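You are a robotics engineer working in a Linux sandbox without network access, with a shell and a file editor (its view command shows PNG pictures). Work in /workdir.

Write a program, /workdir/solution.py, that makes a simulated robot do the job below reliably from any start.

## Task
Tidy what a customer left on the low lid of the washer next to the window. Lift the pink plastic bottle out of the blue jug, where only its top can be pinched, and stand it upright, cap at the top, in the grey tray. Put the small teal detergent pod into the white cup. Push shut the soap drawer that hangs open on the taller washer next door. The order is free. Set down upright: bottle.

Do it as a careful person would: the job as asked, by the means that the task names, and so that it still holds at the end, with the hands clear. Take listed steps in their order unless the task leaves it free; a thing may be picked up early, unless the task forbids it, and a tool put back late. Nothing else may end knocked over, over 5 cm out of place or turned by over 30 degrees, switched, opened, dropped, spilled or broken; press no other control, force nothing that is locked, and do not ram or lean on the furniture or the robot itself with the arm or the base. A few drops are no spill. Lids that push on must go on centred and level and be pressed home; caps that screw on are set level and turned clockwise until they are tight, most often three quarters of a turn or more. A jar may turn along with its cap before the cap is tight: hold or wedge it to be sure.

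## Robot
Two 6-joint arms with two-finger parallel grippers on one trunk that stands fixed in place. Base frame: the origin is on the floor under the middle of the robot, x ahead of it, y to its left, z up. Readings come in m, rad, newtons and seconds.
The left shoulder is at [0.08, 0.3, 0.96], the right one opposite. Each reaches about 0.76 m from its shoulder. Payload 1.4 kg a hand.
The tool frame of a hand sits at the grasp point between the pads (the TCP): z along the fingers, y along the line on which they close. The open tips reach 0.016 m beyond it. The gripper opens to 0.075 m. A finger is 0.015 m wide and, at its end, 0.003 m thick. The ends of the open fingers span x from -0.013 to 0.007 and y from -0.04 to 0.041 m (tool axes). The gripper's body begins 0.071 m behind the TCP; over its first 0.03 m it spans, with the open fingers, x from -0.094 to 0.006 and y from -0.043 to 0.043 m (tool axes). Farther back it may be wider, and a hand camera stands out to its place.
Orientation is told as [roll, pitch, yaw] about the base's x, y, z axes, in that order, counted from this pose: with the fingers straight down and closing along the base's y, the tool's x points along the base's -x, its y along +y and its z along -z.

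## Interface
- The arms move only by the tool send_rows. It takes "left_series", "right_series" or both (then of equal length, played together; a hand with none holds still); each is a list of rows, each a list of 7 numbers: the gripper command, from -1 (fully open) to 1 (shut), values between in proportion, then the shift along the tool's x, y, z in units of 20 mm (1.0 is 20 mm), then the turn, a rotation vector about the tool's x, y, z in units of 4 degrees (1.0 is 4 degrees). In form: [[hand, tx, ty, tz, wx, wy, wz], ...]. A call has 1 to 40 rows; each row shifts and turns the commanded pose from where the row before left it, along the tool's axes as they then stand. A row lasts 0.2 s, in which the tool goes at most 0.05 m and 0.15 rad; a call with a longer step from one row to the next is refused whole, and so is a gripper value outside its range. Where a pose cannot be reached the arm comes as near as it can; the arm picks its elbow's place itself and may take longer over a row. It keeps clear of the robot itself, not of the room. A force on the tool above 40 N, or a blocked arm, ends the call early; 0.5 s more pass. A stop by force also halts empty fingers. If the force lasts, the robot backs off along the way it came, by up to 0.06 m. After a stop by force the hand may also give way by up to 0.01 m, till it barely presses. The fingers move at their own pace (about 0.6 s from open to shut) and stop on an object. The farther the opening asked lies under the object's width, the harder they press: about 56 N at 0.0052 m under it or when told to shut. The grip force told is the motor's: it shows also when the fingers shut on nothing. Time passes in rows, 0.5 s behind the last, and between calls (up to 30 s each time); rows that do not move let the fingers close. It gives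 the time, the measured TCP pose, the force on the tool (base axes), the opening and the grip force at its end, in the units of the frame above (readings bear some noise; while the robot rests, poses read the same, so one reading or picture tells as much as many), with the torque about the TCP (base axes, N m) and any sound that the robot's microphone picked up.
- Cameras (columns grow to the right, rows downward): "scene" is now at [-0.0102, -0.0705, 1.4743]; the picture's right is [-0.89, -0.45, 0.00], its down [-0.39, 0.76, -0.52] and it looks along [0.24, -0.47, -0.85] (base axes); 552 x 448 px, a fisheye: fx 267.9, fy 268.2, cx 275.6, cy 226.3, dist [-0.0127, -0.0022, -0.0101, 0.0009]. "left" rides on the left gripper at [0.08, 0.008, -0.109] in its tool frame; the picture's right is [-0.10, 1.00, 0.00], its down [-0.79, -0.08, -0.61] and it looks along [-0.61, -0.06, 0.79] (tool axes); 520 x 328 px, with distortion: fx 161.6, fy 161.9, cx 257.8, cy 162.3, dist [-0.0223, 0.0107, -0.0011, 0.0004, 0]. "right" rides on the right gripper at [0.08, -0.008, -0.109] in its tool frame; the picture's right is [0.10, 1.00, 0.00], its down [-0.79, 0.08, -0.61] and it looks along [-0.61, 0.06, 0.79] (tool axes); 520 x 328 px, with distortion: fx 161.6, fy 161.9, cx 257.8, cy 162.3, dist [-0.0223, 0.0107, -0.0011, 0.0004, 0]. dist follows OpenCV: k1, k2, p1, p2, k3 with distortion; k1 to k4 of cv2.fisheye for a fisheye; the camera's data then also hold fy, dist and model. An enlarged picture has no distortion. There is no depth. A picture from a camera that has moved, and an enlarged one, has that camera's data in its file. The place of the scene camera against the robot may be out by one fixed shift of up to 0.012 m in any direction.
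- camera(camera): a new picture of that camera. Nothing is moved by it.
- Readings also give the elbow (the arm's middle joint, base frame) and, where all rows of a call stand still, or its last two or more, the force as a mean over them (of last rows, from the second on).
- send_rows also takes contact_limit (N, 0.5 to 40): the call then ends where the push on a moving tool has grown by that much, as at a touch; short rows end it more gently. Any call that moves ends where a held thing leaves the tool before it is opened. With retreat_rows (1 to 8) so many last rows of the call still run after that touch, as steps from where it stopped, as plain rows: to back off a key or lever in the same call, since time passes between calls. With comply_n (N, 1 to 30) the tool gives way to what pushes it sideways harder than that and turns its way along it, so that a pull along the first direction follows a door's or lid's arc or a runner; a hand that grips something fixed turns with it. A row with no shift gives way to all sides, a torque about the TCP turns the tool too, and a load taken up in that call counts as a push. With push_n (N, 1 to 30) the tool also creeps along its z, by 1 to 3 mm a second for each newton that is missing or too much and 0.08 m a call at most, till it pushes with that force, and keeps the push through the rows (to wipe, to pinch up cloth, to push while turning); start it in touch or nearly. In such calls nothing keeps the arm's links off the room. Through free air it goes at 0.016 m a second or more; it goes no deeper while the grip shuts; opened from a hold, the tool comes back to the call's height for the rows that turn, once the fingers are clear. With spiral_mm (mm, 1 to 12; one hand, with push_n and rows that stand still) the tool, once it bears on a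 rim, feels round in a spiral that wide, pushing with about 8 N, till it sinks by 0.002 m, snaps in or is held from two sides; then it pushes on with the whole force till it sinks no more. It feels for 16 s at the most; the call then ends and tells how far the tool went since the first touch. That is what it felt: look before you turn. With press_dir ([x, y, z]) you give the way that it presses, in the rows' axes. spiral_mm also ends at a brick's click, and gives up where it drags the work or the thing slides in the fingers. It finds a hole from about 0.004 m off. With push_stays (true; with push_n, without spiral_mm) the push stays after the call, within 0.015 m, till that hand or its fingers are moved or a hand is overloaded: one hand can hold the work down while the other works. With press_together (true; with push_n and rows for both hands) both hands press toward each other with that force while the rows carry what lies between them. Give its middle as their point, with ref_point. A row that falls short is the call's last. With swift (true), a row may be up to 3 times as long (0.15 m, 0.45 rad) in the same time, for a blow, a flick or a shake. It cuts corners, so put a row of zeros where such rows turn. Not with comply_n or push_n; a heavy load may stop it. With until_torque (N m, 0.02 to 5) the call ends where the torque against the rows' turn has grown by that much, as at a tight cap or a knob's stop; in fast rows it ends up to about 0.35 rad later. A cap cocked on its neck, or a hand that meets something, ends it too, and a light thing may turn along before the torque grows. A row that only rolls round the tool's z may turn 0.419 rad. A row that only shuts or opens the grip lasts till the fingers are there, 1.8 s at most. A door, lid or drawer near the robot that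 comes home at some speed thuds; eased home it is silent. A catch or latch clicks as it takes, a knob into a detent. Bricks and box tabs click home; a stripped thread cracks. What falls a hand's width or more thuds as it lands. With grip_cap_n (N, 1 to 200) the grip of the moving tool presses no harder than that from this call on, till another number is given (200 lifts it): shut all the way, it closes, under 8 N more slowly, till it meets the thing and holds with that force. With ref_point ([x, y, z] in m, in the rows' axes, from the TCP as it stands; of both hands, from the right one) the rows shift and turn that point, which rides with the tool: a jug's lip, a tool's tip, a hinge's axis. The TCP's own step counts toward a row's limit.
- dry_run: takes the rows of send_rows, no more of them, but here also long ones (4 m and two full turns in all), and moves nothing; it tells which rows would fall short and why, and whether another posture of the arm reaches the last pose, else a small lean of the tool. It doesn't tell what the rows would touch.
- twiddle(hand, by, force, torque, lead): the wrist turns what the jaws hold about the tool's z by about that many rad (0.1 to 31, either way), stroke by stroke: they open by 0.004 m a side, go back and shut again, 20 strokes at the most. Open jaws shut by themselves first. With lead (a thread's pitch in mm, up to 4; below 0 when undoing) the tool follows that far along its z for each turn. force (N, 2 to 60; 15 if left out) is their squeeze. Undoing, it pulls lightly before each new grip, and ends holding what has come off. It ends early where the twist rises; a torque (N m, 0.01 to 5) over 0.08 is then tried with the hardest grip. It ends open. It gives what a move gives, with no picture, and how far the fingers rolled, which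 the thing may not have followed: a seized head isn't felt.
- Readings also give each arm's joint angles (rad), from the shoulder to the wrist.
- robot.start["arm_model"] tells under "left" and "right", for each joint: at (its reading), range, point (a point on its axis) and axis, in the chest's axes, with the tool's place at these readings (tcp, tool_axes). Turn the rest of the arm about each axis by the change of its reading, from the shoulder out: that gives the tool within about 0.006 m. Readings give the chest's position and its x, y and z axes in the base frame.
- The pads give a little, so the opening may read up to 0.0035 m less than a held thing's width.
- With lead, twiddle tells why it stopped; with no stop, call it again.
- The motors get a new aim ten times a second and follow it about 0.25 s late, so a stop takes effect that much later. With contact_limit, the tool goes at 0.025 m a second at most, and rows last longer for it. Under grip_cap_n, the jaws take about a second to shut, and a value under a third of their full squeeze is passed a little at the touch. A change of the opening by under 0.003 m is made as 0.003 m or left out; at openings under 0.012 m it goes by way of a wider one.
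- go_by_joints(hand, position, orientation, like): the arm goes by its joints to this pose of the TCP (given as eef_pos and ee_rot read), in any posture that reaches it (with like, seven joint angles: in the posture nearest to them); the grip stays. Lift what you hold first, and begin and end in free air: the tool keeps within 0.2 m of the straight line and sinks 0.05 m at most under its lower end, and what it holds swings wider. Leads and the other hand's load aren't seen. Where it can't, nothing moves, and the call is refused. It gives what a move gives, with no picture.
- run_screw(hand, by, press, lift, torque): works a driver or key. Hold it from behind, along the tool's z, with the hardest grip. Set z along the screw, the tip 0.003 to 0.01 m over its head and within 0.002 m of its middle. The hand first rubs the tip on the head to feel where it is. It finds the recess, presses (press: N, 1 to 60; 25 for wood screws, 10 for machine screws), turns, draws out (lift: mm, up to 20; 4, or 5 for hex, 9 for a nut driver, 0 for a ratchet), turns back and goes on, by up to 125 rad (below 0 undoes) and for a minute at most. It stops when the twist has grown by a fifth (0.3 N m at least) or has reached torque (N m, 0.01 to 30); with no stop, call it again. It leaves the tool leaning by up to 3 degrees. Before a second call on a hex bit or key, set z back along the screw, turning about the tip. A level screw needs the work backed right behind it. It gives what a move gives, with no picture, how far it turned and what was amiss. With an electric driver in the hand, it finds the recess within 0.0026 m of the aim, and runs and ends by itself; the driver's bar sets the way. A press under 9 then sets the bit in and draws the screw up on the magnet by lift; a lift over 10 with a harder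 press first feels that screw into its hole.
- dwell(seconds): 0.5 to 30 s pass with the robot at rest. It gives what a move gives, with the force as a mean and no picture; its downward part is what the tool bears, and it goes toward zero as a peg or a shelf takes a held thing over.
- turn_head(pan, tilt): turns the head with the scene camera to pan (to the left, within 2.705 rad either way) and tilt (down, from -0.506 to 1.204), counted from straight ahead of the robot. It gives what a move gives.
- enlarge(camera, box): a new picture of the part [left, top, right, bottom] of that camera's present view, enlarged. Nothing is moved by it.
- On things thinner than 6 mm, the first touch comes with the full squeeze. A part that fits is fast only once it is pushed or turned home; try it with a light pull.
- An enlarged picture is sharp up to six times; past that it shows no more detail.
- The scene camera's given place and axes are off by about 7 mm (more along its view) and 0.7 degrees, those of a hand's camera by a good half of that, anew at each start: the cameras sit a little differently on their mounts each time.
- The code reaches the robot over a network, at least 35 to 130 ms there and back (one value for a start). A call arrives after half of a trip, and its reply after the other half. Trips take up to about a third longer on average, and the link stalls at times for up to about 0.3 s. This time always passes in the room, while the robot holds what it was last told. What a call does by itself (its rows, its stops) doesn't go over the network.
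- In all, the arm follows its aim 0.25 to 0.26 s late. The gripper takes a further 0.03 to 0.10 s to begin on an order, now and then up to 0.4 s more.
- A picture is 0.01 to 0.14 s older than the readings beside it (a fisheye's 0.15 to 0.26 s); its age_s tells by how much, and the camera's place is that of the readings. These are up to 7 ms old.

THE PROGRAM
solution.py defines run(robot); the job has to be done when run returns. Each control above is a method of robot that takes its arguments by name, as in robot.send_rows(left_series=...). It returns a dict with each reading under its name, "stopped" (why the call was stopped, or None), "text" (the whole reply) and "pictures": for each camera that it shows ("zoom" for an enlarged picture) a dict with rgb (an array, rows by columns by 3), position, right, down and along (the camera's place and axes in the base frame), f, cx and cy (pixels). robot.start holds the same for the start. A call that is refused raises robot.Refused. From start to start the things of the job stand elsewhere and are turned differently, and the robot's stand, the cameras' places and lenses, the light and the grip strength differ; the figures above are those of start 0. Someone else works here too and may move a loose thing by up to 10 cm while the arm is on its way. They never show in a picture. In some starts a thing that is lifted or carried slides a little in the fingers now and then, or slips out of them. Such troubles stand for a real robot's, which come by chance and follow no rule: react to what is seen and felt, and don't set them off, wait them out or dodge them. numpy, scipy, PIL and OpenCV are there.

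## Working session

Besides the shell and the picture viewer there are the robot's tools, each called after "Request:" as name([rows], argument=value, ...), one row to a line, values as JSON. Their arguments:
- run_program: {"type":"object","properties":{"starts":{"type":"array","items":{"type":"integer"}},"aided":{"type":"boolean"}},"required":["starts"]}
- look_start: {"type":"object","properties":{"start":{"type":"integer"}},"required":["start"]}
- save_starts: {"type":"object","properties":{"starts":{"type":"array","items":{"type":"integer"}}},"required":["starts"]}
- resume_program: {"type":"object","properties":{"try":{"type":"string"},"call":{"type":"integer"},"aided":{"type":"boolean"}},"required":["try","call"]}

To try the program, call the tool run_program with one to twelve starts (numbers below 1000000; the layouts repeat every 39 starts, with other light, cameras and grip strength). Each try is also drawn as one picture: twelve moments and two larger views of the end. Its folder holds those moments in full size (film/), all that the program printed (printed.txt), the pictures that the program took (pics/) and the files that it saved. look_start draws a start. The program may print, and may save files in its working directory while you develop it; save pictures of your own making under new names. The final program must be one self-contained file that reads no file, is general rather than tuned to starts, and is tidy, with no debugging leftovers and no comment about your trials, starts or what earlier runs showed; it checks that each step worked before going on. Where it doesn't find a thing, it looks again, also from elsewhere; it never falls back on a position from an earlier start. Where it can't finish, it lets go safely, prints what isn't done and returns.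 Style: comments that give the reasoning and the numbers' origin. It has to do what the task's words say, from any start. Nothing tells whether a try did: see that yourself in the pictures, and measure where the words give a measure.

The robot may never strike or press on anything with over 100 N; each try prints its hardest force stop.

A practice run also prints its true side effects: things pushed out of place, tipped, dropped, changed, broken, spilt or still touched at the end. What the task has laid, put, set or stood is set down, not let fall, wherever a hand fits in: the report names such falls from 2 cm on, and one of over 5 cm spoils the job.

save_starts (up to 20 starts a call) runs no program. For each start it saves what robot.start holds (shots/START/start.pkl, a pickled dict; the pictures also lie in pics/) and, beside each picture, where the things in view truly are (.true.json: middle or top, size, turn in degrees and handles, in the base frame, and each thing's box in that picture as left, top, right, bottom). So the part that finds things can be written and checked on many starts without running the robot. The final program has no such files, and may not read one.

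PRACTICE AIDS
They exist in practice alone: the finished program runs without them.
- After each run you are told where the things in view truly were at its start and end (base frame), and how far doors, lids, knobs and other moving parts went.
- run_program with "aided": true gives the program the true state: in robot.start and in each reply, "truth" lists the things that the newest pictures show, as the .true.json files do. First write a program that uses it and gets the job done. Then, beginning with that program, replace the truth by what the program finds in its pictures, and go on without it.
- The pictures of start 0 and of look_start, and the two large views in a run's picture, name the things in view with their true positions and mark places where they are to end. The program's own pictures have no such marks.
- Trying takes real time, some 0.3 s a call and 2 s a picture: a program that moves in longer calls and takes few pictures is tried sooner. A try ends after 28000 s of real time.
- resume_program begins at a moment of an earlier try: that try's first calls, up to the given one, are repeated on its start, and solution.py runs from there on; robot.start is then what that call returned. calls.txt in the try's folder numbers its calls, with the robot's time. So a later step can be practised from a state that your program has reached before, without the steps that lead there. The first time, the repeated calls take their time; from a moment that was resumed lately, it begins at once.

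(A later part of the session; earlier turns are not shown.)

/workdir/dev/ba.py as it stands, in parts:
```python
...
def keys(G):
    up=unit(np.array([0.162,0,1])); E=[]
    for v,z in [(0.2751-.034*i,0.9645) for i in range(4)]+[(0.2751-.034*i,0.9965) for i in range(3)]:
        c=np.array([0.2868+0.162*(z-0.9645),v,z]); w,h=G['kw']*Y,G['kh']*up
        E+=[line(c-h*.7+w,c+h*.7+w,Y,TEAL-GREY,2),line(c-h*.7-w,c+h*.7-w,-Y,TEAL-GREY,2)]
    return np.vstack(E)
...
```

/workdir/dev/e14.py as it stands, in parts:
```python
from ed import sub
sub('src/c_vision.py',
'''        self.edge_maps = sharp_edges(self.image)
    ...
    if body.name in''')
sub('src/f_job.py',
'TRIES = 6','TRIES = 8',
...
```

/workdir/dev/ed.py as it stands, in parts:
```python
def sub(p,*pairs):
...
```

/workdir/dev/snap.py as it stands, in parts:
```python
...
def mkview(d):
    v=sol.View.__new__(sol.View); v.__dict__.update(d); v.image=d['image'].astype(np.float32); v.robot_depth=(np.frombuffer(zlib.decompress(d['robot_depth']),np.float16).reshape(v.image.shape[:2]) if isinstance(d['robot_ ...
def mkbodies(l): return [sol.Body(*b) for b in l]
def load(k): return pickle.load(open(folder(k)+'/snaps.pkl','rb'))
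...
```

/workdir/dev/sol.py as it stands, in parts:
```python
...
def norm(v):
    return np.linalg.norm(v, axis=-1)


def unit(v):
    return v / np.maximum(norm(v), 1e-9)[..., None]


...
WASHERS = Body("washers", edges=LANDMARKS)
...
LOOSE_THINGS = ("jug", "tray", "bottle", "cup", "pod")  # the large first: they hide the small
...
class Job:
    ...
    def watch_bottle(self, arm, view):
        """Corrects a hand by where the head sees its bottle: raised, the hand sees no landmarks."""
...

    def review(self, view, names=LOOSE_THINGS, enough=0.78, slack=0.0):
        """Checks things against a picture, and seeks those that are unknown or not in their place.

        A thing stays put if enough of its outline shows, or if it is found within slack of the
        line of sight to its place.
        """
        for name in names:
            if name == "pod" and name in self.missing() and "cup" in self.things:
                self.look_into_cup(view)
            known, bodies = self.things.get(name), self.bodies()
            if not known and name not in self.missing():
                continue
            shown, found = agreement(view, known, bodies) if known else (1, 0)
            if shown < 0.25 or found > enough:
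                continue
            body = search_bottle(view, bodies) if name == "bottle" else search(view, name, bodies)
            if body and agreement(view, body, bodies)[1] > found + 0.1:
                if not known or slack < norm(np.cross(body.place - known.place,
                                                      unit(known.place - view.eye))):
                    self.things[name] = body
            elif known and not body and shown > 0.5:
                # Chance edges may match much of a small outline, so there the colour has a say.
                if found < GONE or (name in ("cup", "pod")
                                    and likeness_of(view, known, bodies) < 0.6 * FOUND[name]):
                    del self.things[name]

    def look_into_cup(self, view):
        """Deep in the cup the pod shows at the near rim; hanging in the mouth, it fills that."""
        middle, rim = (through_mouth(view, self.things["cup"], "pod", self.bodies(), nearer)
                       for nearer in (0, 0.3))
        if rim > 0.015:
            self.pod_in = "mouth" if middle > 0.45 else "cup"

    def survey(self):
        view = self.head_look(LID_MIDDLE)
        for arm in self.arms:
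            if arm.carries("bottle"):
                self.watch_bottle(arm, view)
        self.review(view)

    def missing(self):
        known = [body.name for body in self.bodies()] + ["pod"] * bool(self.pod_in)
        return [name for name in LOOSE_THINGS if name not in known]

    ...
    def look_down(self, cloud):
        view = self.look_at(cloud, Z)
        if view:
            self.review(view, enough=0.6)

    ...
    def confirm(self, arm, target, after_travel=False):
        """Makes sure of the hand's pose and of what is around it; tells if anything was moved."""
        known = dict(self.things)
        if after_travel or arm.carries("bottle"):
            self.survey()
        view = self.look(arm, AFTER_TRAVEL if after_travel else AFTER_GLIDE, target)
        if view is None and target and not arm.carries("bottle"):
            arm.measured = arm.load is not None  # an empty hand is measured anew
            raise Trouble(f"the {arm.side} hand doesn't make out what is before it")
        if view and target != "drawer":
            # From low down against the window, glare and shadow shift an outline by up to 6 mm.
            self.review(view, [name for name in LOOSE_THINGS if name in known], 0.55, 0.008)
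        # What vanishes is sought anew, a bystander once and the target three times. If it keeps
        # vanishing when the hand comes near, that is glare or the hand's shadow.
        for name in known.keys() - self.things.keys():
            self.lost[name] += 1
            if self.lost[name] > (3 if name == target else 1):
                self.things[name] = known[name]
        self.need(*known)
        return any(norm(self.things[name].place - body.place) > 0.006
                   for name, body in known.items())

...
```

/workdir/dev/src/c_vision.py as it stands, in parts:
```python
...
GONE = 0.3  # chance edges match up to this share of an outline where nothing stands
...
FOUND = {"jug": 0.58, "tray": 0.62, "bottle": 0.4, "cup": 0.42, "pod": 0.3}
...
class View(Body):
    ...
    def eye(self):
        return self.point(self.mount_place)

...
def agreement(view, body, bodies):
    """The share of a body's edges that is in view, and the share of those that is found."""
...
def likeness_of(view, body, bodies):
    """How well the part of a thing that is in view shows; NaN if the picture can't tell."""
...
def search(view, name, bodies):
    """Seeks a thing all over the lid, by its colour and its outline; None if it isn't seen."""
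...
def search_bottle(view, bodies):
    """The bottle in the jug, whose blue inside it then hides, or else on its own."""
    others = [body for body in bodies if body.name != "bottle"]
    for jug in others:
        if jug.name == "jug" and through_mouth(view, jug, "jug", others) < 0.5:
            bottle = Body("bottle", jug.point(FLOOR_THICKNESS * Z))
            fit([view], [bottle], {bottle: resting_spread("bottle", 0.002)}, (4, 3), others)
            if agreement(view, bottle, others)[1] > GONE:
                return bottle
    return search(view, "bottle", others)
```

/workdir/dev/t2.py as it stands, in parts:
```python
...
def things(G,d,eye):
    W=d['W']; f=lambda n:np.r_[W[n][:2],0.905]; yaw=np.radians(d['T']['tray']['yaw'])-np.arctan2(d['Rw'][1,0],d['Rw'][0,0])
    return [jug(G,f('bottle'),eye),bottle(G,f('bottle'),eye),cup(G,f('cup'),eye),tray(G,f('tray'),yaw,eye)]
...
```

```bash
cd /workdir/dev; cat src/e_plan.py; cat build.py; cat hook.py; cat rep.sh
```

```text
# ---------------------------------------------------------------------------------------------
# Plans. Each lays out many paths for the hand, from a standoff in to the pose that does the work
# and on from there, and takes the best. Penalties are in m of room that awkwardness is worth.

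# The fingers come in with up to 1 cm to spare on each side, shut to a width or a force (N), and
# then stand no wider than the thing. The soft pod, squashed to 28 mm, presses back with 3 N, ten
# times its weight; the thin cup takes little more. The full bottle hangs by friction on its cap.
Pinch = collections.namedtuple("Pinch", "opening shut force widest")
PINCHES = {"pod": Pinch(0.064, 0.028, 8, POD_WIDTH), "cup": Pinch(FULL_OPEN, 0.05, 5, 0.065),
           "bottle": Pinch(0.06, 0, 45, 0.04)}
# What is carried upright: the height of the pinch, and how far it goes straight up and down.
Carry = collections.namedtuple("Carry", "height lift lowering")
CARRIES = {"cup": Carry(CUP_HEIGHT - 0.018, 0.03, 0.03),
           "bottle": Carry(CAP_MIDDLE, JUG_HEIGHT + 0.02, TRAY_HEIGHT + 0.025)}
POD_PAD = np.array([0.001, 0, 0.009])  # the fingertips' middle, about 8 mm over their lowest point
FINGERTIP = (FINGER_TOP[0] + FINGER_BOTTOM[0]) * [0.5, 0, 0.5]
PUSH_HEIGHT = 0.077  # on the drawer's front: between its handle and its upper edge
OVERSHOOT = 0.02  # at the arm's 2 N/mm and more, that is good for a catch of 25 N
SHARES = np.array([1, 0.65, 0.35, 0.1, 0])[:, None]  # of the way back from the goal to the standoff
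GOAL = len(SHARES) - 1


def approach(arm, place, axes, back, rise, tilt):
    """Paths to these poses from back along the fingers and from above.

    Higher up the hand is tilted as if it swung about the shoulder, so it needs no more reach.
    """
    back, rise, tilt = (np.reshape(each, (-1, 1, 1)) * SHARES for each in (back, rise, tilt))
    left = np.cross(Z, heading(arm.way_to(place)))[:, None]
    return (place[:, None] - back * axes[:, None, :, 2] + rise * Z,
            turn(-tilt * left) @ axes[:, None])


def there_and_back(path):
    if path.places is None:
        return path
    return path._replace(places=np.vstack([path.places, path.places[-2::-1]]),
                         axes=np.vstack([path.axes, path.axes[-2::-1]]))


def plan_vantage(arm, view, cloud, side):
    """The pose from which the hand's camera best sees points, from 28 cm off on that side of them.

    The view is one of that camera, in the tool frame. A rolled hand holds the camera out to the
    side, which gets it 15 cm farther than beneath the hand.
    """
    spot = np.r_[cloud.mean(0)[:2], cloud[:, 2].min()]
    way = arm.way_to(spot) - bearing(arm.base.axes[:, 0])
    postures = grid(way + steps(0.3, 0.1), np.arange(-0.4, 1.1, 0.2), np.arange(0.4, 2.1, 0.27),
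                    np.arange(1.9, 2.9, 0.15), [0], steps(1.8, 0.6))
    places, axes = arm.pose(postures)

    def hidden(points):
        return 1 - view.sees((points - places[:, None]) @ axes, view.robot_depth).mean(1)

    sight = places + axes @ view.mount_place - spot
    penalty = (0.05 * np.arccos(np.minimum(unit(sight) @ side, np.cos(0.3)))
               + 0.5 * (sight @ side - 0.28) ** 2 + 0.003 * np.abs(postures[:, 5])
               + 0.1 * hidden(cloud) + 0.01 * hidden(LANDMARKS[::20, :3]))
    return arm.best_path(places[:, None], axes[:, None], penalty)


def plan_push(arm):
    """The path of shut fingers from 5 cm before the drawer, to touching it, to where it is shut."""
    way, pitch = grid(steps(0.6, 0.1), np.radians(np.arange(40, 86, 5))).T
    front = arm.things.get("drawer", OPEN_DRAWER).point(PUSH_HEIGHT * Z)
    stroke = DRAWER_SHUT[0] - front[0]
    tips = front + np.vstack([-0.05 * SHARES, stroke / 2, stroke]) * X
    # Near the shoulder the hand has to slant; at the end it must lie flat to clear the washer.
    flattening = np.maximum(1.25 - pitch, 0)[:, None] * [0, 0, 0, 0, 0, 0.5, 1]
    axes = hand_axes(way[:, None], pitch[:, None] + flattening)
    swing = way - arm.way_to(front)
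    # The soft arm only presses the catch home if it can be aimed well beyond it.
    presses = arm.solve(tips[-1] + OVERSHOOT * X - axes[:, -1] @ FINGER_TOP[0], axes[:, -1])[1]
    # The drawer gives way to the hand, so for the clearance it lies deep in the washer.
    return arm.supposing(drawer=Body("drawer", DRAWER_SHUT + 0.1 * X)).best_path(
        tips - axes @ FINGER_TOP[0], axes,
        0.02 * (way ** 2 + swing ** 2) + 0.01 * (pitch - 1.2) ** 2 + 0.02 * ~presses,
        touching=["tall washer"], width=0.001)


def plan_pod_grasp(arm, pod):
    """The path to a pinch of the pod's sides; for want of reach, up to 1 cm off their middle."""
    swing, pitch, upright, short = grid(steps(1.2, 0.07), np.radians(np.arange(9, 55, 3)),
                                        [0, 0.5, 1], [0, 0.005, 0.01]).T
    way = arm.way_to(pod.place) + swing
    axes = hand_axes(way, pitch)
    pad = pod.place + (POD_HEIGHT / 2 + 0.001) * Z - short[:, None] * heading(way)
    rise = 0.07 * upright
    # The fingers turn the pod square to them as they shut, but the less they have to the better.
    askew = (way - bearing(pod.axes[:, 0]) + np.pi / 4) % (np.pi / 2) - np.pi / 4
    return there_and_back(arm.best_path(
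        *approach(arm, pad - axes @ POD_PAD, axes, 0.09 * (1 - upright), rise, 1.4 * rise),
        0.03 * askew ** 2 + 0.003 * swing ** 2 + 0.01 * (pitch - 0.4) ** 2 + 100 * short ** 2,
        touching=["pod", "lid"], width=PINCHES["pod"].opening))


def plan_pod_drag(arm, end):
    """The path of shut fingertips that press the pod half flat and draw it along the lid.

    They may do that at any roll and 1 cm off its middle, so they get where a pinch doesn't.
    """
    start = arm.things["pod"].place
    swing, pitch, roll, aside = grid(steps(0.7, 0.1), np.radians(np.arange(14, 60, 4)),
                                     steps(1.8, 0.2), steps(0.01, 0.01)).T
    axes = hand_axes(arm.way_to(start) + swing, pitch) @ turn(roll[:, None] * Z)
    place = (start + POD_HEIGHT / 2 * Z + aside[:, None] * heading(arm.way_to(start) + np.pi / 2)
             - axes @ FINGERTIP)
    way_in = approach(arm, place, axes, 0.02, 0.06, 0.08)
    places, tilted = approach(arm, place + end - start, axes, 0.02, 0.06, 0.08)
    along = place[:, None] + np.linspace(0, end - start, 5)[1:-1]
    penalty = 0.003 * swing ** 2 + 0.01 * pitch ** 2 + 0.001 * roll ** 2 + 30 * aside ** 2
    return arm.best_path(np.hstack([way_in[0], along, places[:, ::-2]]),
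                         np.hstack([way_in[1], tilted[:, [GOAL] * 3], tilted[:, ::-2]]),
                         penalty, touching=["pod", "lid"], width=0.001)


def cup_poses(arm):
    """The middle of the cup's mouth, and hand poses for it as (pitch, way, axes, penalty)."""
    mouth = arm.things["cup"].point(CUP_HEIGHT * Z)
    swing, pitch = grid(steps(0.9, 0.1), np.radians(np.arange(15, 86, 2.5))).T
    way = arm.way_to(mouth) + swing
    return mouth, pitch, way, hand_axes(way, pitch), 0.003 * swing ** 2


def plan_pod_release(arm):
    """The path that dips the pod into the cup's mouth. The opening fingers don't fit in.

    Across its corners the pod is as wide as the mouth, and lying level it can hang there. So it is
    tilted, by 50 degrees if it can be, with its lower edge well inside: 14 mm off the middle.
    """
    mouth, pitch, way, axes, penalty = cup_poses(arm)
    pod = arm.load or Body("pod", POD_PAD, hand_axes(0.0, 0.6).T)
    tilt = pitch - np.arccos(-pod.axes[2, 2])
    aside = np.where(tilt < 0, -1, 1) * np.maximum(POD_WIDTH / 2 * np.cos(tilt) - 0.014, 0)
    middle = pod.point(POD_HEIGHT / 2 * Z) * [1, 0, 1]
    place = mouth + aside[:, None] * heading(way) - axes @ middle
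    place[:, 2] = mouth[2] + 0.005 - (axes @ FINGER_BOTTOM[0])[:, 2]
    return there_and_back(arm.best_path(
        *approach(arm, place, axes, 0.02, 0.03, 0), penalty + 0.015 * np.abs(np.abs(tilt) - 0.87),
        touching=["cup"], width=PINCHES["pod"].opening))


def plan_pod_press(arm):
    """The path of shut fingers straight down into the cup, as deep as they stay off its rim."""
    mouth, pitch, _, axes, penalty = cup_poses(arm)
    depth = np.minimum((CUP_RADIUS - 0.008) / np.tan(pitch), 0.02)
    place = mouth - depth[:, None] * Z - axes @ (FINGER_BOTTOM[0] * [1, 0, 1])
    return there_and_back(arm.best_path(*approach(arm, place, axes, 0, 0.06, 0.08),
                                        penalty - depth + 0.02, touching=["cup"], width=0.001))


def upright_hold(name, pitch, depth):
    """A thing in the tool frame, with its axis this far along the fingers from the TCP."""
    axes = hand_axes(0.0, pitch).T
    # The middle of the finger's face, which narrows toward its tip.
    pad = np.array([np.interp(depth, [-0.004, 0.009], [-0.005, 0]), 0, depth])
    return Body(name, pad - CARRIES[name].height * axes[:, 2], axes)


def upright_pose(hold, foot, way):
    """The hand's pose that stands the held thing on this foot, the fingers pointing that way."""
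    up = hold.axes[:, 2]
    ahead = unit(np.cross(Y, up))
    axes = turn(np.asarray(way)[..., None] * Z) @ np.array([ahead, np.cross(up, ahead), up])
    return foot - axes @ hold.place, axes


def plan_upright(arm, hold, feet, margins, rise):
    """Where, of these feet with their margins, and how the hand best lifts or lowers a thing.

    The path has the empty hand's way in, and then the foot's way straight up. The top may tilt
    toward the robot meanwhile; 0.25 rad leave the bottle free in the jug's wider mouth.
    """
    if not len(feet):
        return NO_PATH
    # Always taken straight from the shoulder, the cup comes back turned as it was.
    swings = [0] if hold.name == "cup" else steps(0.45, 0.15)
    index, swing, tilt = grid(np.arange(len(feet)), swings, np.arange(0, 0.26, 0.05)).T
    foot, margin = feet[index.astype(int)], margins[index.astype(int)]
    place, axes = upright_pose(hold, foot, arm.way_to(foot) + swing)
    way_in = approach(arm, place, axes, 0.09, 0, 0)
    raised, tilted = approach(arm, foot, axes, 0, rise, tilt)
    way_up = (raised - tilted @ hold.place)[:, -2::-1], tilted[:, -2::-1]
    penalty = 0.01 * swing ** 2 + 0.01 * tilt + 0.05 * np.maximum(0.04 - margin, 0)
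    return arm.best_path(*map(np.hstack, zip(way_in, way_up)), penalty, margin,
                         touching=[hold.name, "lid"], width=PINCHES[hold.name].opening, empty=True)


def plan_lowering(arm, feet, margins):
    path = plan_upright(arm, arm.load, feet, margins, CARRIES[arm.load.name].lowering)
    if path.places is None:
        return path
    return path._replace(places=path.places[::-1], axes=path.axes[::-1])


def tray_spots(things):
    """Places for the bottle's foot in the tray, and the room from there to its walls."""
    local = grid(steps(0.028, 0.007), steps(0.048, 0.008), [FLOOR_THICKNESS])
    margins = (TRAY_HALF - 0.002 - BOTTLE_RADIUS - np.abs(local[:, :2])).min(1)
    return things["tray"].point(local), margins


def free_spots(things, taker, near=None):
    """Free places on the lid, and how much room and reach they leave to the arm that goes on."""
    feet = grid(np.arange(0.04, 0.2, 0.015), steps(0.285, 0.015), [LID])
    margins = 0.76 - norm((feet - taker.pivot)[:, :2])
    if near is not None:
        feet = near + grid(steps(0.015, 0.005), steps(0.015, 0.005), [0])
        margins = ENOUGH_ROOM - 0.6 * norm(feet - near)
    for body in things.values():
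        margins = np.minimum(margins, thing_distance(feet + 0.02 * Z, body) - BOTTLE_RADIUS)
    return feet[margins > 0.005], margins[margins > 0.005]


def other_places(arm, thing):
    """A thing at a dozen free places, near ones first; the pod only where it can be slid to."""
    others = arm.supposing(**{thing.name: None}).things
    feet, margins = free_spots(others, arm)
    merits = np.minimum(margins, 0.05) - 0.2 * norm(feet - thing.place)
    if thing.name == "pod":
        lines = np.linspace(thing.place, feet, 20) + POD_HEIGHT / 2 * Z
        gaps = np.min([thing_distance(lines, body) for body in others.values()], 0)
        merits[gaps.min(0) < np.minimum(gaps[0] - 0.002, 0.035)] = -np.inf
    return [Body(thing.name, feet[index]) for index in best_few(merits, feet, 0.04, 12)]


def plan_lift(arm, name, feet, margins):
    """The path to the pinch that serves best both for the lift and for one of these places."""
    foot, carry, best = arm.things[name].place, CARRIES[name], NO_PATH
    # Deep in the fingers a thing is held best; their very tips reach 12 mm farther.
    pitch, depth = grid(np.radians(np.arange(54, 115, 4)), [-0.004, 0.002, 0.008]).T
    penalty = 0.004 * (pitch - 1.2) ** 2 + 70 * (depth + 0.004) ** 2
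    for index in np.argsort(penalty):
        hold = upright_hold(name, pitch[index], depth[index])
        if ENOUGH_ROOM - penalty[index] > best.worth:
            path = plan_upright(arm, hold, foot[None], np.ones(1), carry.lift)
            if path.worth - penalty[index] > best.worth:
                lowering = plan_upright(arm, hold, feet, margins, carry.lowering)
                worth = min(path.worth, lowering.worth) - penalty[index]
                if worth > best.worth:
                    best = path._replace(worth=worth)
    return best


import glob,sys
src=''.join(open(f).read() for f in sorted(glob.glob('/workdir/dev/src/*.py'))).rstrip()+'\n'
open('/workdir/dev/sol.py','w').write(src)
if 'dev' in sys.argv: open('/workdir/solution.py','w').write(src+"\n\nimport sys\nsys.path.insert(0,'/workdir/dev')\nimport hook\nrun=hook.wrap(globals())\n")
if 'final' in sys.argv: open('/workdir/solution.py','w').write(src)
"""dev only: records calls, snapshots of looks and a text log"""
import zlib,pickle,copy,time,traceback,numpy as np
from truth import SH,frame
def body_d(b): return (b.name,b.place.copy(),b.axes.copy())
def view_d(v):
    d={k:copy.deepcopy(x) for k,x in v.__dict__.items() if k not in('image','robot_depth','edge_maps','darkest_near')}
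    d['image']=v.image.astype(np.uint8); d['robot_depth']=zlib.compress(v.robot_depth.astype(np.float16).tobytes(),1); return d
class Rec:
    def __init__(s,robot,log): s._r=robot; s.start=robot.start; s.Refused=robot.Refused; s.calls=[]; s.log=log; s.T={}; s.note(robot.start); s.t=0; s.last=robot.start
    def note(s,r):
        for t in r.get('truth',[]) or []:
            n=SH.get(t['name'],t['name']); o=s.T.get(n); s.T[n]=t
            if o and n in('jug','cup','tray') and np.linalg.norm(np.subtract(o['centre'],t['centre']))>0.004: s.log('   TRUTH',n,np.round(1e3*np.subtract(t['centre'],o['centre'])),t.get('tilt'))
            if o and n in('pod','bottle') and abs(o['centre'][2]-t['centre'][2])<0.003 and t['centre'][2]<(0.92 if n=='pod' else 1.011) and np.linalg.norm(np.subtract(o['centre'],t['centre']))>0.008: s.log('   TRUTH',n,np.round(1e3*np.subtract(t['centre'],o['centre'])),t.get('tilt'))
    def __getattr__(s,name):
        f=getattr(s._r,name)
        def call(**k):
            r=f(**k); s.calls.append((name,k,r)); s.note(r); s.t=r.get('time',s.t)
            if name in('send_rows','dwell'): s.last=r
            tx=r.get('text','')
            extra=[l for l in tx.split('\n') if l and 'joints allow' not in l and not l.split(':')[0].startswith(('left_','right_','time','chest','head pan','truth'))] if name in('send_rows','dwell') else []
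            if extra: s.log('   text:',' | '.join(extra)[:400])
            return r
        return call
def wrap(G):
    def run(robot):
        np.set_printoptions(precision=4,suppress=True,linewidth=220)
        out=open('log.txt','w'); snaps=[]; st={}
        def log(*a): print('%3d %6.1f'%(len(rec.calls),rec.t),*a,file=out,flush=True)
        rec=Rec(robot,log); F=None
        try: F=frame(rec.T)
        except Exception: pass
        Job,Arm=G['Job'],G['Arm']; saved=[]
        def patch(C,n,mk):
            if hasattr(C,n): f=getattr(C,n); saved.append((C,n,f)); setattr(C,n,mk(f))
        def tw(n):
            if F and n in rec.T and 'centre' in rec.T[n]: return F[0].T@(np.array(rec.T[n]['centre'])-F[1])
        HALF=dict(jug=.065,cup=.0425,tray=.03,pod=.0095,bottle=.0995)
        def report(job,view,tag):
            B=job.bodies(); o=[]
            for b in B+[G['WASHERS']]:
                sh,fo=G['agreement'](view,b,B); t=tw(b.name); e=''
                if t is not None and b.name in HALF: e=' e'+str(np.round(1e3*(b.point([0,0,HALF[b.name]])-t)).astype(int))
                if b.name=='drawer': e=' open %.0f'%(1e3*(G['DRAWER_SHUT'][0]-b.place[0]))
                if sh>0.02: o.append('%s %.0f/%.0f%s'%(b.name[:4],100*sh,100*fo,e))
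            log('#%d'%len(snaps),tag,'; '.join(o))
            snaps.append(dict(tag=tag,view=view_d(view),bodies=[body_d(b) for b in B],held=[a.load.name for a in job.arms if a.load],T=copy.deepcopy(rec.T),F=F,call=len(rec.calls),pre=st.pop('pre',None)))
        def mk_hv(f):
            def g(self,arm,pic):
                v=f(self,arm,pic); st['view']=v; st['pre']=dict(place=arm.pose()[0],axes=arm.pose()[1],bodies=[body_d(b) for b in self.bodies()],gap=arm.gap,side=arm.side); return v
            return g
        def mk_look(f):
            def g(self,arm,*a,**k):
                p0,A0=arm.pose()
                try: return f(self,arm,*a,**k)
                finally:
                    log('look',arm.side,a,'%.2f'%getattr(G['align'],'last',0),'d',np.round(1e3*(arm.pose()[0]-p0),1),np.degrees(G['turn_vector'](A0.T@arm.pose()[1])).round(1),'off',np.degrees(arm.offsets).round(1),np.round(1e3*arm.shift).astype(int),*(['load',np.round(1e3*arm.load.hinge,1),np.degrees(np.arctan2(arm.load.axes[[2,1],2],-arm.load.axes[0,2])).round(1)] if arm.load else []))
                    report(self,st['view'],arm.side)
            return g
        def mk_lens(f):
            def g(self,arm):
                f(self,arm); log('lens',arm.side,arm.lens_shift); snaps.append(dict(tag='lens',view=view_d(st['view']),bodies=[],gap=arm.gap,call=len(rec.calls)))
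            return g
        def mk_head(f):
            def g(self,*a,**k):
                v=f(self,*a,**k); st['head']=v; st['pre']=dict(bodies=[body_d(b) for b in self.bodies()]); return v
            return g
        def mk_survey(f):
            def g(self,*a,**k):
                r=f(self,*a,**k); report(self,st['head'],'head'); return r
            return g
        def logged(n,fmt):
            f=G[n]
            def g(*a,**k):
                G['search'].last=None; r=f(*a,**k); (n=='through_mouth' and (a[2]=='jug' and r<0.2 or r!=r) or n=='search_bottle' and r) or log('  ',n,fmt(a,r)); return r
            G[n]=g; gsaved.append((n,f))
        gsaved=[]
        def sfmt(a,r):
            l=G['search'].last or getattr(gsaved[0][1],'last',None)
            return '%s %s %s'%(a[1] if isinstance(a[1],str) else '', 'ok' if r else 'NONE', l and '%.2f %s'%(l[0],l[1].place.round(3)))
        logged('search',sfmt); logged('search_bottle',sfmt); logged('through_mouth',lambda a,r:'%s %.2f slant %.0f'%(a[2],r,np.degrees(np.arccos(G['unit'](a[0].eye-a[1].place)[2]))))
        logged('search_drawer',lambda a,r:r and ('open %.1f'%(1e3*(G['DRAWER_SHUT'][0]-r.place[0])),G['agreement'](a[0],r,[])))
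        def mk_watch(f):
            def g(self,arm,view):
                p0,A0=arm.pose(); f(self,arm,view); log('   watch d',np.round(1e3*(arm.pose()[0]-p0),1),np.degrees(G['turn_vector'](A0.T@arm.pose()[1])).round(1),'tilt %.1f'%np.degrees(np.arccos(min(1,arm.held().axes[2,2]))),'true',rec.T['bottle'].get('tilt') if 'bottle' in rec.T else None)
            return g
        def mk_move(n):
            def mk(f):
                def g(self,*a,**k):
                    c=len(rec.calls); t=time.process_time()
                    try: return f(self,*a,**k)
                    finally:
                        p,A=self.pose(); lead=self.pose(self.aim)[0]-p
                        err=np.round(1e3*(p-a[0]),1) if n in('travel','glide') else ''
                        log(' ',n,self.side,'n%d'%(len(rec.calls)-c),'at',p.round(3),'p%.0f'%np.degrees(np.arccos(-A[2,2])),'b%.2f'%self.posture[2],'err',err,'lead',np.round(1e3*lead).astype(int),'F',np.round(rec.last[self.side+'_force']),'gap',self.gap,rec.last.get(self.side+'_finger_force'))
                return g
            return mk
        def mk_stand(f):
            def g(self,pic):
                f(self,pic); snaps_extra.append(pic)
                if F: log('stand error',np.round(1e3*(self.base.place+F[0].T@F[1])[:2]),'%.1f'%np.degrees(G['bearing'](self.base.axes[:,0])-G['bearing'](F[0][0])))
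            return g
        snaps_extra=[]; patch(Job,'find_stand',mk_stand)
        patch(Job,'hand_view',mk_hv); patch(Job,'look',mk_look); patch(Job,'measure_lens',mk_lens); patch(Job,'head_look',mk_head)
        patch(Job,'survey',mk_survey); patch(Job,'watch_bottle',mk_watch)
        for n in('travel','glide','grip'): patch(Arm,n,mk_move(n))
        def mk_step(n):
            def mk(f):
                def g(self,*a,**k):
                    log('==',n)
                    try: return f(self,*a,**k)
                    except Exception as e: log('!!',repr(e)); raise
                return g
            return mk
        for n in('shut_drawer','put_pod_in_cup','move_bottle','hand_over','let_go','press_pod_in','stand','make_way','drag_pod','move_cup','look_down'): patch(Job,n,mk_step(n))
        import os; log(os.getcwd())
        if os.path.exists('/workdir/dev/faults.py'):
            import faults; faults.install(G,patch,rec,log)
        try: RUN(rec)
        except Exception: log(traceback.format_exc()); print(traceback.format_exc()[-600:])
        finally:
            for C,n,f in saved: setattr(C,n,f)
            for n,f in gsaved: G[n]=f
            pickle.dump(snaps,open('snaps.pkl','wb'))
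            pickle.dump(dict(stands=snaps_extra,start={k:v for k,v in robot.start.items()},calls=[(n,k,{a:b for a,b in r.items() if a!='pictures'}) for n,k,r in rec.calls]),open('calls.pkl','wb'))
    RUN=G['run']
    return run
# short report of the newest runs: rep.sh prefix
for d in /workdir/runs/$1*; do echo "## $(basename $d): $(tr '\n' ' ' < $d/printed.txt | cut -c1-${2:-400})"; grep -E 'TRUTH|text:|Traceback|Error' $d/log.txt | grep -v 'changed by as much' | grep -v 'row 1 .*held thing left' | sed 's/  */ /g' | cut -c1-130 | head -${3:-8}; done
```

```bash
cd /workdir/dev; cat ed.py; cat y7.py; ls ../runs | awk -F_ '{print $1}' | uniq -c | tail -16; ls ../runs/025_start401; ls ../runs/*/snaps.pkl | wc -l; nproc
```

```text
def sub(p,*pairs):
    p='/workdir/dev/'+p; s=open(p).read()
    for a,b in zip(pairs[::2],pairs[1::2]):
        if isinstance(a,tuple):
            i=s.index(a[0]); j=s.index(a[1],i) if a[1] else len(s); s=s[:i]+b+s[j:]
        else:
            assert a in s,a
            s=s.replace(a,b)
    open(p,'w').write(s)
# searches in all hand views: true and false finds, with the known thing in place or displaced
import pickle,glob,sys,numpy as np,sol
from sol import *
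from snap import mkview,mkbodies
def one(d):
    o=[]; rng=np.random.default_rng(0)
    for i,s in enumerate(pickle.load(open(d,'rb'))):
        if s['tag'] in('left','right') and s['F'] and 'bottle' not in s['held']:
            v=mkview(s['view']); F=s['F']
            if v.eye[1]>0.3: continue
            for n in('cup','pod'):
                B=mkbodies(s['bodies']); c=[b for b in B if b.name==n]
                if not c or n in s['held'] or n not in s['T']: continue
                c=c[0]; t=F[0].T@(np.array(s['T'][n]['centre'])-F[1])
                if np.hypot(*(c.place-t)[:2])>.008: c.place[:2]=t[:2]
                for moved in(0,1):
                    if moved: c.place=c.place+rng.uniform(.03,.1)*heading(rng.uniform(0,6.28))
                    a=agreement(v,c,B)
                    if a[0]<.25 or a[1]>.65 or c.place[0]<0.02: continue
                    b=search(v,n,B)
                    o.append((d[8:-10]+':%d'%i,n,moved,*a,likeness_of(v,c,B),*((np.hypot(*(b.place-t)[:2]),*agreement(v,b,B),norm(np.cross(b.place-c.place,unit(c.place-v.eye)))) if b else (np.nan,)*4),unit(v.eye-t)[2]))
    return o
if __name__=='__main__':
    from multiprocessing import Pool
    R=sum(Pool(2).map(one,[d for d in sorted(glob.glob('../runs/*/snaps.pkl')) if d[8:11]>='016' and d[8:11] not in('020','021') and '024_start392' not in d],1),[])
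    pickle.dump(R,open('finds.pkl','wb'))
      1 010
      1 011
      6 012
      4 013
     10 014
      1 015
      4 016
      4 017
     12 018
     11 019
      8 020
      3 021
      3 022
     12 023
      3 024
      6 025
calls.pkl
calls.txt
film
film.png
log.txt
pics
printed.txt
snaps.pkl
solution.py
74
2
```

```bash
cd /workdir/dev; cat > p1.py <<'EOF'
from ed import sub
sub('src/c_vision.py',
'''    return search(view, "bottle", others)
''',
'''    return search(view, "bottle", others)


def whereabouts(view, name, bodies, enough):
    """A thing as a picture shows it: None if it is gone, as it was known if it has stayed put.

    It is only sought if less than enough of its outline is found in its known place.
    """
    known = next((body for body in bodies if body.name == name), None)
    shown, found = agreement(view, known, bodies) if known else (1, 0)
    if shown < 0.25 or found > enough:
        return known
    body = search_bottle(view, bodies) if name == "bottle" else search(view, name, bodies)
    if body:
        return body if agreement(view, body, bodies)[1] > found + 0.1 else known
    # Chance edges may match much of a small outline, so there the colour has a say.
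    if shown > 0.5 and (found < GONE or (name in ("cup", "pod")
                                         and likeness_of(view, known, bodies) < 0.6 * FOUND[name])):
        return None
    return known
''')
sub('src/f_job.py',
('    def review(self','    def look_into_cup'),
'''    def review(self, view, enough):
        """Checks the things against a picture from above, and seeks those that are missing."""
        for name in LOOSE_THINGS:
            if name == "pod" and name in self.missing() and "cup" in self.things:
                self.look_into_cup(view)
            if name in self.things or name in self.missing():
                self.things[name] = whereabouts(view, name, self.bodies(), enough)
                if not self.things[name]:
                    del self.things[name]

    def forget_moved(self, view):
        """Forgets the things that a working hand's picture shows to have left their places.

        From so low, against the window, glare and shadow shift an outline by up to 6 mm, and
        clutter can pass for a thing. So where it has gone is left to a look from above.
        """
        bodies = self.bodies()
        for name in self.things.keys() & LOOSE_THINGS:
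            place, body = self.things[name].place, whereabouts(view, name, bodies, 0.55)
            if not body or norm(np.cross(body.place - place, unit(place - view.eye))) > 0.008:
                del self.things[name]

''',
'''                self.watch_bottle(arm, view)
        self.review(view)''','''                self.watch_bottle(arm, view)
        self.review(view, 0.78)''',
'self.review(view, enough=0.6)','self.review(view, 0.6)',
'''            # From low down against the window, glare and shadow shift an outline by up to 6 mm.
            self.review(view, [name for name in LOOSE_THINGS if name in known], 0.55, 0.008)
''','''            self.forget_moved(view)
''')
EOF
python p1.py; python build.py; python names.py; awk 'length>100' src/*.py; tail -c 300 src/c_vision.py | cat -A | tail -5; head -3 src/d_arm.py; grep -n -B3 "^# -----" sol.py | head -40; cat fake.py | head -80
```

```text
unused def run
unused arg hand_view self
unused arg check_hold self
unused arg release self
undefined set()
    if shown > 0.5 and (found < GONE or (name in ("cup", "pod")$
                                         and likeness_of(view, known, bodies) < 0.6 * FOUND[name])):$
        return None$
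    return known$
$
# ---------------------------------------------------------------------------------------------
# The arms. Link lengths and limits are those of robot.start["arm_model"]. A posture is
# (bearing, lean of the upper arm, bend of the elbow, lean of the wrist, swing, roll), with the
24-    """A step went otherwise than planned; the job looks again and plans anew."""
25-
26-
27:# ---------------------------------------------------------------------------------------------
--
119-    return edge_points(points, unit(end - start), unit(points - centre), contrast)
120-
121-
122:# ---------------------------------------------------------------------------------------------
--
261-OPEN_DRAWER = Body("drawer", DRAWER_SHUT - 0.15 * X)
262-
263-
264:# ---------------------------------------------------------------------------------------------
--
742-        return None
743-    return known
744-
745:# ---------------------------------------------------------------------------------------------
--
1174-                raise Trouble(f"the {name} slipped out of the fingers")
1175-
1176-
1177:# ---------------------------------------------------------------------------------------------
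--
1419-    return best
1420-
1421-
1422:# ---------------------------------------------------------------------------------------------
import sys,time,pickle,io,contextlib,numpy as np,sol
from sol import *
from u3 import world
from kin import rot_of,DOWN
class Fake:
    Refused=RuntimeError
    def __init__(s,n):
        s.start=pickle.load(open(f'/workdir/shots/{n}/start.pkl','rb')); s.st={k:v for k,v in s.start.items() if k!='pictures'}; s.t=0; s.n=0; s.low=(1,''); s.job=None; s.tilt=0
    def send_rows(s,**k):
        h='left' if 'left_series' in k else 'right'; p=np.array(s.st[h+'_eef_pos']); R=rot_of(s.st[h+'_ee_rot']); rows=k[h+'_series']; assert 1<=len(rows)<=40
        arm=[a for a in s.job.arms if a.side==h][0]; caller=[f.name for f in __import__('traceback').extract_stack()]
        for r in rows:
            assert np.linalg.norm(r[1:4])*.02<=.05 and np.radians(4*np.linalg.norm(r[4:]))<=.15 and -1<=r[0]<=1,r
            p=p+R@r[1:4]*.02; R=R@turn(np.radians(4*np.array(r[4:])))
            if 'travel' in caller:
                q=arm.solve(arm.base.point(p),arm.base.axes@R,0)[0]; s.low=min(s.low,(float(arm.clearance(q)),h+' '+caller[caller.index('travel')-1]+(' '+arm.load.name if arm.load else '')))
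            if arm.load and arm.load.name=='bottle': s.tilt=max(s.tilt,np.degrees(np.arccos(min(1,(R@arm.load.axes)[2,2]))))
        w=(1-rows[-1][0])/2*.075
        if w<.051:
            w=0
            P=arm.base.point(p)
            for n,z,g in(('pod',.01,.028),('cup',.067,.058),('bottle',.19,.035)):
                b=s.job.things.get(n)
                if (b and np.linalg.norm(b.point(z*Z)-P)<.02) or (arm.load and arm.load.name==n): w=g
        s.st.update({h+'_eef_pos':p,h+'_ee_rot':Rotation.from_matrix(R@DOWN).as_euler('xyz'),h+'_grip_width':w,h+'_finger_force':3 if .02<w<.059 else 0}); s.t+=.2*len(rows)+.5; s.n+=1
        return dict(s.st,stopped=None,text='',heard='click')
    def camera(s,**k): pass
def trial(n):
    th,arms=world(n); r=Fake(n)
    th.setdefault('pod',Body('pod',[0.03,th['jug'].place[1]-0.09,LID]))
    class J(Job):
        def find_stand(s,p): s.base.place,s.base.axes=arms[0].base.place,arms[0].base.axes; s.head_place=s.base.point([0,0,1.47])
        def face(s,t): pass
        def picture(s,c): pass
        def survey(s): return None
        def head_look(s,*a): return None
        def review(s,*a,**k): return []
        def scout(s): pass
        def look(s,arm,*a,**k):
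            v=View(r.start['pictures'][arm.side],r.start[arm.side+'_eef_pos'],rot_of(r.start[arm.side+'_ee_rot'])); v.place,v.axes=np.zeros(3),np.eye(3); v.robot_depth=v.depth_map(arm.hand_clouds()); s.tool_views[arm]=v; s.la=arm; return True
        def look_down(s,spot):
            Job.look_down(s,spot); s.pod_in='cup'; spot=spot.mean(0)-0.04*Z; p,A=s.la.pose(); d=p+A@s.tool_views[s.la].mount_place-spot; print('slant %.0f h %.2f roll %.1f'%(np.degrees(np.arccos(unit(d)[2])),d[2],s.la.posture[5]))
        def measure_lens(s,arm): pass
        def release(s,arm,w):
            b=Job.release(s,arm,w)
            if b.name=='pod': print('podtilt %.0f'%np.degrees(np.arccos(b.axes[2,2])))
            if b.name=='pod' and b.place[2]<0.93: s.things['pod']=Body('pod',[*b.place[:2],LID],b.axes)
            return b
        def drag_pod(s,arm,p):
            print('drag',np.round(100*(p-s.things['pod'].place)[:2])); Job.drag_pod(s,arm,p); s.things['pod']=Body('pod',p)
        def move_cup(s,p):
            print('cup',np.round(100*(p-s.things['cup'].place)[:2]) if 'cup' in s.things else p); Job.move_cup(s,p)
    sol.Job.seek_drawer=lambda s,v:s.things.update(drawer=Body('drawer',DRAWER_SHUT) if s.things['drawer'].place[0]>-0.04 else s.things['drawer'])
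    j=J(r); r.job=j; j.things.update(th); t=time.time(); o=io.StringIO()
    with contextlib.redirect_stdout(o):
        try: print(j.work())
        except SystemExit: pass
    return '%2d %3.0fs %3d calls cpu %2.0f low %.3f %-22s tilt %2.0f'%(n,r.t,r.n,time.time()-t,*r.low,r.tilt)+' '+o.getvalue().replace('\n','; ')
if __name__=='__main__':
    from multiprocessing import Pool
    for l in Pool(2).imap(trial,[int(a) for a in sys.argv[1:]] or range(39)): print(l)
```

```bash
cd /workdir/dev; echo >> src/c_vision.py; sed -i 's/def scout(s): pass/def scout(s): pass\n        def forget_moved(s,v): pass/' fake.py; python build.py; cat > y9.py <<'EOF'
# false alarms of forget_moved on stored hand views
import pickle,glob,sys,numpy as np,sol
from sol import *
from snap import mkview,mkbodies
def one(d):
    o=[]
    for i,s in enumerate(pickle.load(open(d,'rb'))):
        if s['tag'] in('left','right') and s['F']:
            v=mkview(s['view']); F=s['F']
            if v.eye[1]>0.33: continue
            B=mkbodies(s['bodies'])
            if agreement(v,WASHERS,B)[1]<0.4 and 'bottle' in s['held']: continue
            for c in B:
                n=c.name
                if n not in LOOSE_THINGS or n in s['held'] or n not in s['T']: continue
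                t=F[0].T@(np.array(s['T'][n]['centre'])-F[1]); e=np.hypot(*(c.place-t)[:2])
                b=whereabouts(v,n,B,0.55)
                alarm=not b or norm(np.cross(b.place-c.place,unit(c.place-v.eye)))>0.008
                o.append((d[8:-10]+':%d'%i,n,e,alarm,b is not None,*agreement(v,c,B)))
    return o
if __name__=='__main__':
    from multiprocessing import Pool
    D=[d for d in sorted(glob.glob('../runs/*/snaps.pkl')) if d[8:11]>='016' and d[8:11] not in('020','021') and '024_start392' not in d]
    R=sum(Pool(2).map(one,D,1),[])
    print(len(D),len(R))
    for r in R:
        if r[3] or r[2]>0.008: print('%s %s e%.0f alarm %d found_else %d %.2f %.2f'%(r[0],r[1],1e3*r[2],*r[3:]))
EOF
time OMP_NUM_THREADS=1 python -W ignore y9.py | head -50
```

```text
42 3580
016_start30:37 bottle e4 alarm 1 found_else 0 0.59 0.30
016_start31:6 pod e0 alarm 1 found_else 1 1.00 0.45
017_start1:11 cup e73 alarm 1 found_else 1 1.00 0.17
017_start1:49 cup e180 alarm 0 found_else 1 1.00 0.56
017_start1:50 cup e180 alarm 0 found_else 1 1.00 0.35
017_start1:51 cup e180 alarm 0 found_else 1 1.00 0.37
017_start47:42 cup e9 alarm 0 found_else 1 1.00 0.87
018_start101:30 cup e37 alarm 0 found_else 1 0.00 0.00
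018_start101:32 cup e37 alarm 0 found_else 1 0.00 0.00
018_start101:34 cup e37 alarm 0 found_else 1 0.00 0.00
018_start101:35 cup e37 alarm 0 found_else 1 0.00 0.00
018_start101:47 cup e58 alarm 1 found_else 1 0.75 0.12
018_start102:12 tray e2 alarm 1 found_else 1 0.73 0.52
018_start102:13 tray e38 alarm 0 found_else 1 0.89 0.55
018_start102:14 tray e38 alarm 0 found_else 1 0.72 0.42
018_start102:19 cup e10 alarm 0 found_else 1 1.00 0.42
018_start83:13 pod e16 alarm 0 found_else 1 1.00 0.75
018_start83:14 pod e16 alarm 0 found_else 1 1.00 0.62
018_start84:11 pod e93 alarm 1 found_else 0 1.00 0.13
018_start87:2 pod e2 alarm 1 found_else 1 1.00 0.48
018_start91:2 pod e1 alarm 1 found_else 1 1.00 0.37
018_start95:30 pod e63 alarm 1 found_else 1 1.00 0.05
018_start98:2 cup e2 alarm 1 found_else 0 0.90 0.37
018_start98:12 pod e57 alarm 1 found_else 1 1.00 0.12
019_start106:12 pod e96 alarm 1 found_else 0 1.00 0.04
019_start107:12 pod e93 alarm 1 found_else 0 1.00 0.03
019_start110:2 cup e1 alarm 1 found_else 0 0.61 0.41
019_start110:14 pod e11 alarm 0 found_else 1 1.00 0.59
019_start110:15 pod e11 alarm 0 found_else 1 1.00 0.67
019_start110:20 cup e12 alarm 0 found_else 1 1.00 0.48
019_start112:18 cup e8 alarm 0 found_else 1 1.00 0.88
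019_start114:13 pod e12 alarm 0 found_else 1 1.00 0.69
019_start114:14 pod e12 alarm 0 found_else 1 1.00 0.65
019_start115:18 cup e9 alarm 1 found_else 1 1.00 0.29
019_start83:2 cup e1 alarm 1 found_else 0 1.00 0.45
022_start204:2 pod e1 alarm 1 found_else 1 1.00 0.32
024_start398:35 bottle e8 alarm 0 found_else 1 0.00 0.00
024_start398:36 bottle e8 alarm 0 found_else 1 0.00 0.00
024_start398:37 bottle e8 alarm 0 found_else 1 0.00 0.00
024_start398:39 bottle e8 alarm 0 found_else 1 0.00 0.00
024_start398:40 bottle e8 alarm 0 found_else 1 0.00 0.00
024_start398:41 bottle e8 alarm 0 found_else 1 0.00 0.00
024_start398:42 bottle e8 alarm 0 found_else 1 0.07 0.00
024_start398:45 bottle e8 alarm 0 found_else 1 0.00 0.00
024_start398:46 bottle e8 alarm 0 found_else 1 0.00 0.00
024_start398:47 bottle e8 alarm 0 found_else 1 0.00 0.00
024_start398:49 bottle e8 alarm 0 found_else 1 0.00 0.00
024_start398:50 bottle e8 alarm 0 found_else 1 0.00 0.00
024_start398:51 bottle e8 alarm 0 found_else 1 0.00 0.00
real	0m51.513s
user	1m37.457s
sys	0m2.295s
```

```bash
cd /workdir/dev; OMP_NUM_THREADS=1 python -W ignore fake.py 2 8; python build.py dev; cp -r src src_026
```

```text
 2 123s  53 calls cpu  5 low 0.024 left close_in          tilt  3 podtilt 40; slant 9 h 0.25 roll -1.8; None; 
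 8 172s  89 calls cpu 12 low 0.025 right close_in bottle  tilt  6 cup [ 1. -7.]; podtilt 40; slant 13 h 0.27 roll -1.8; cup [-1.  7.]; None; 
```

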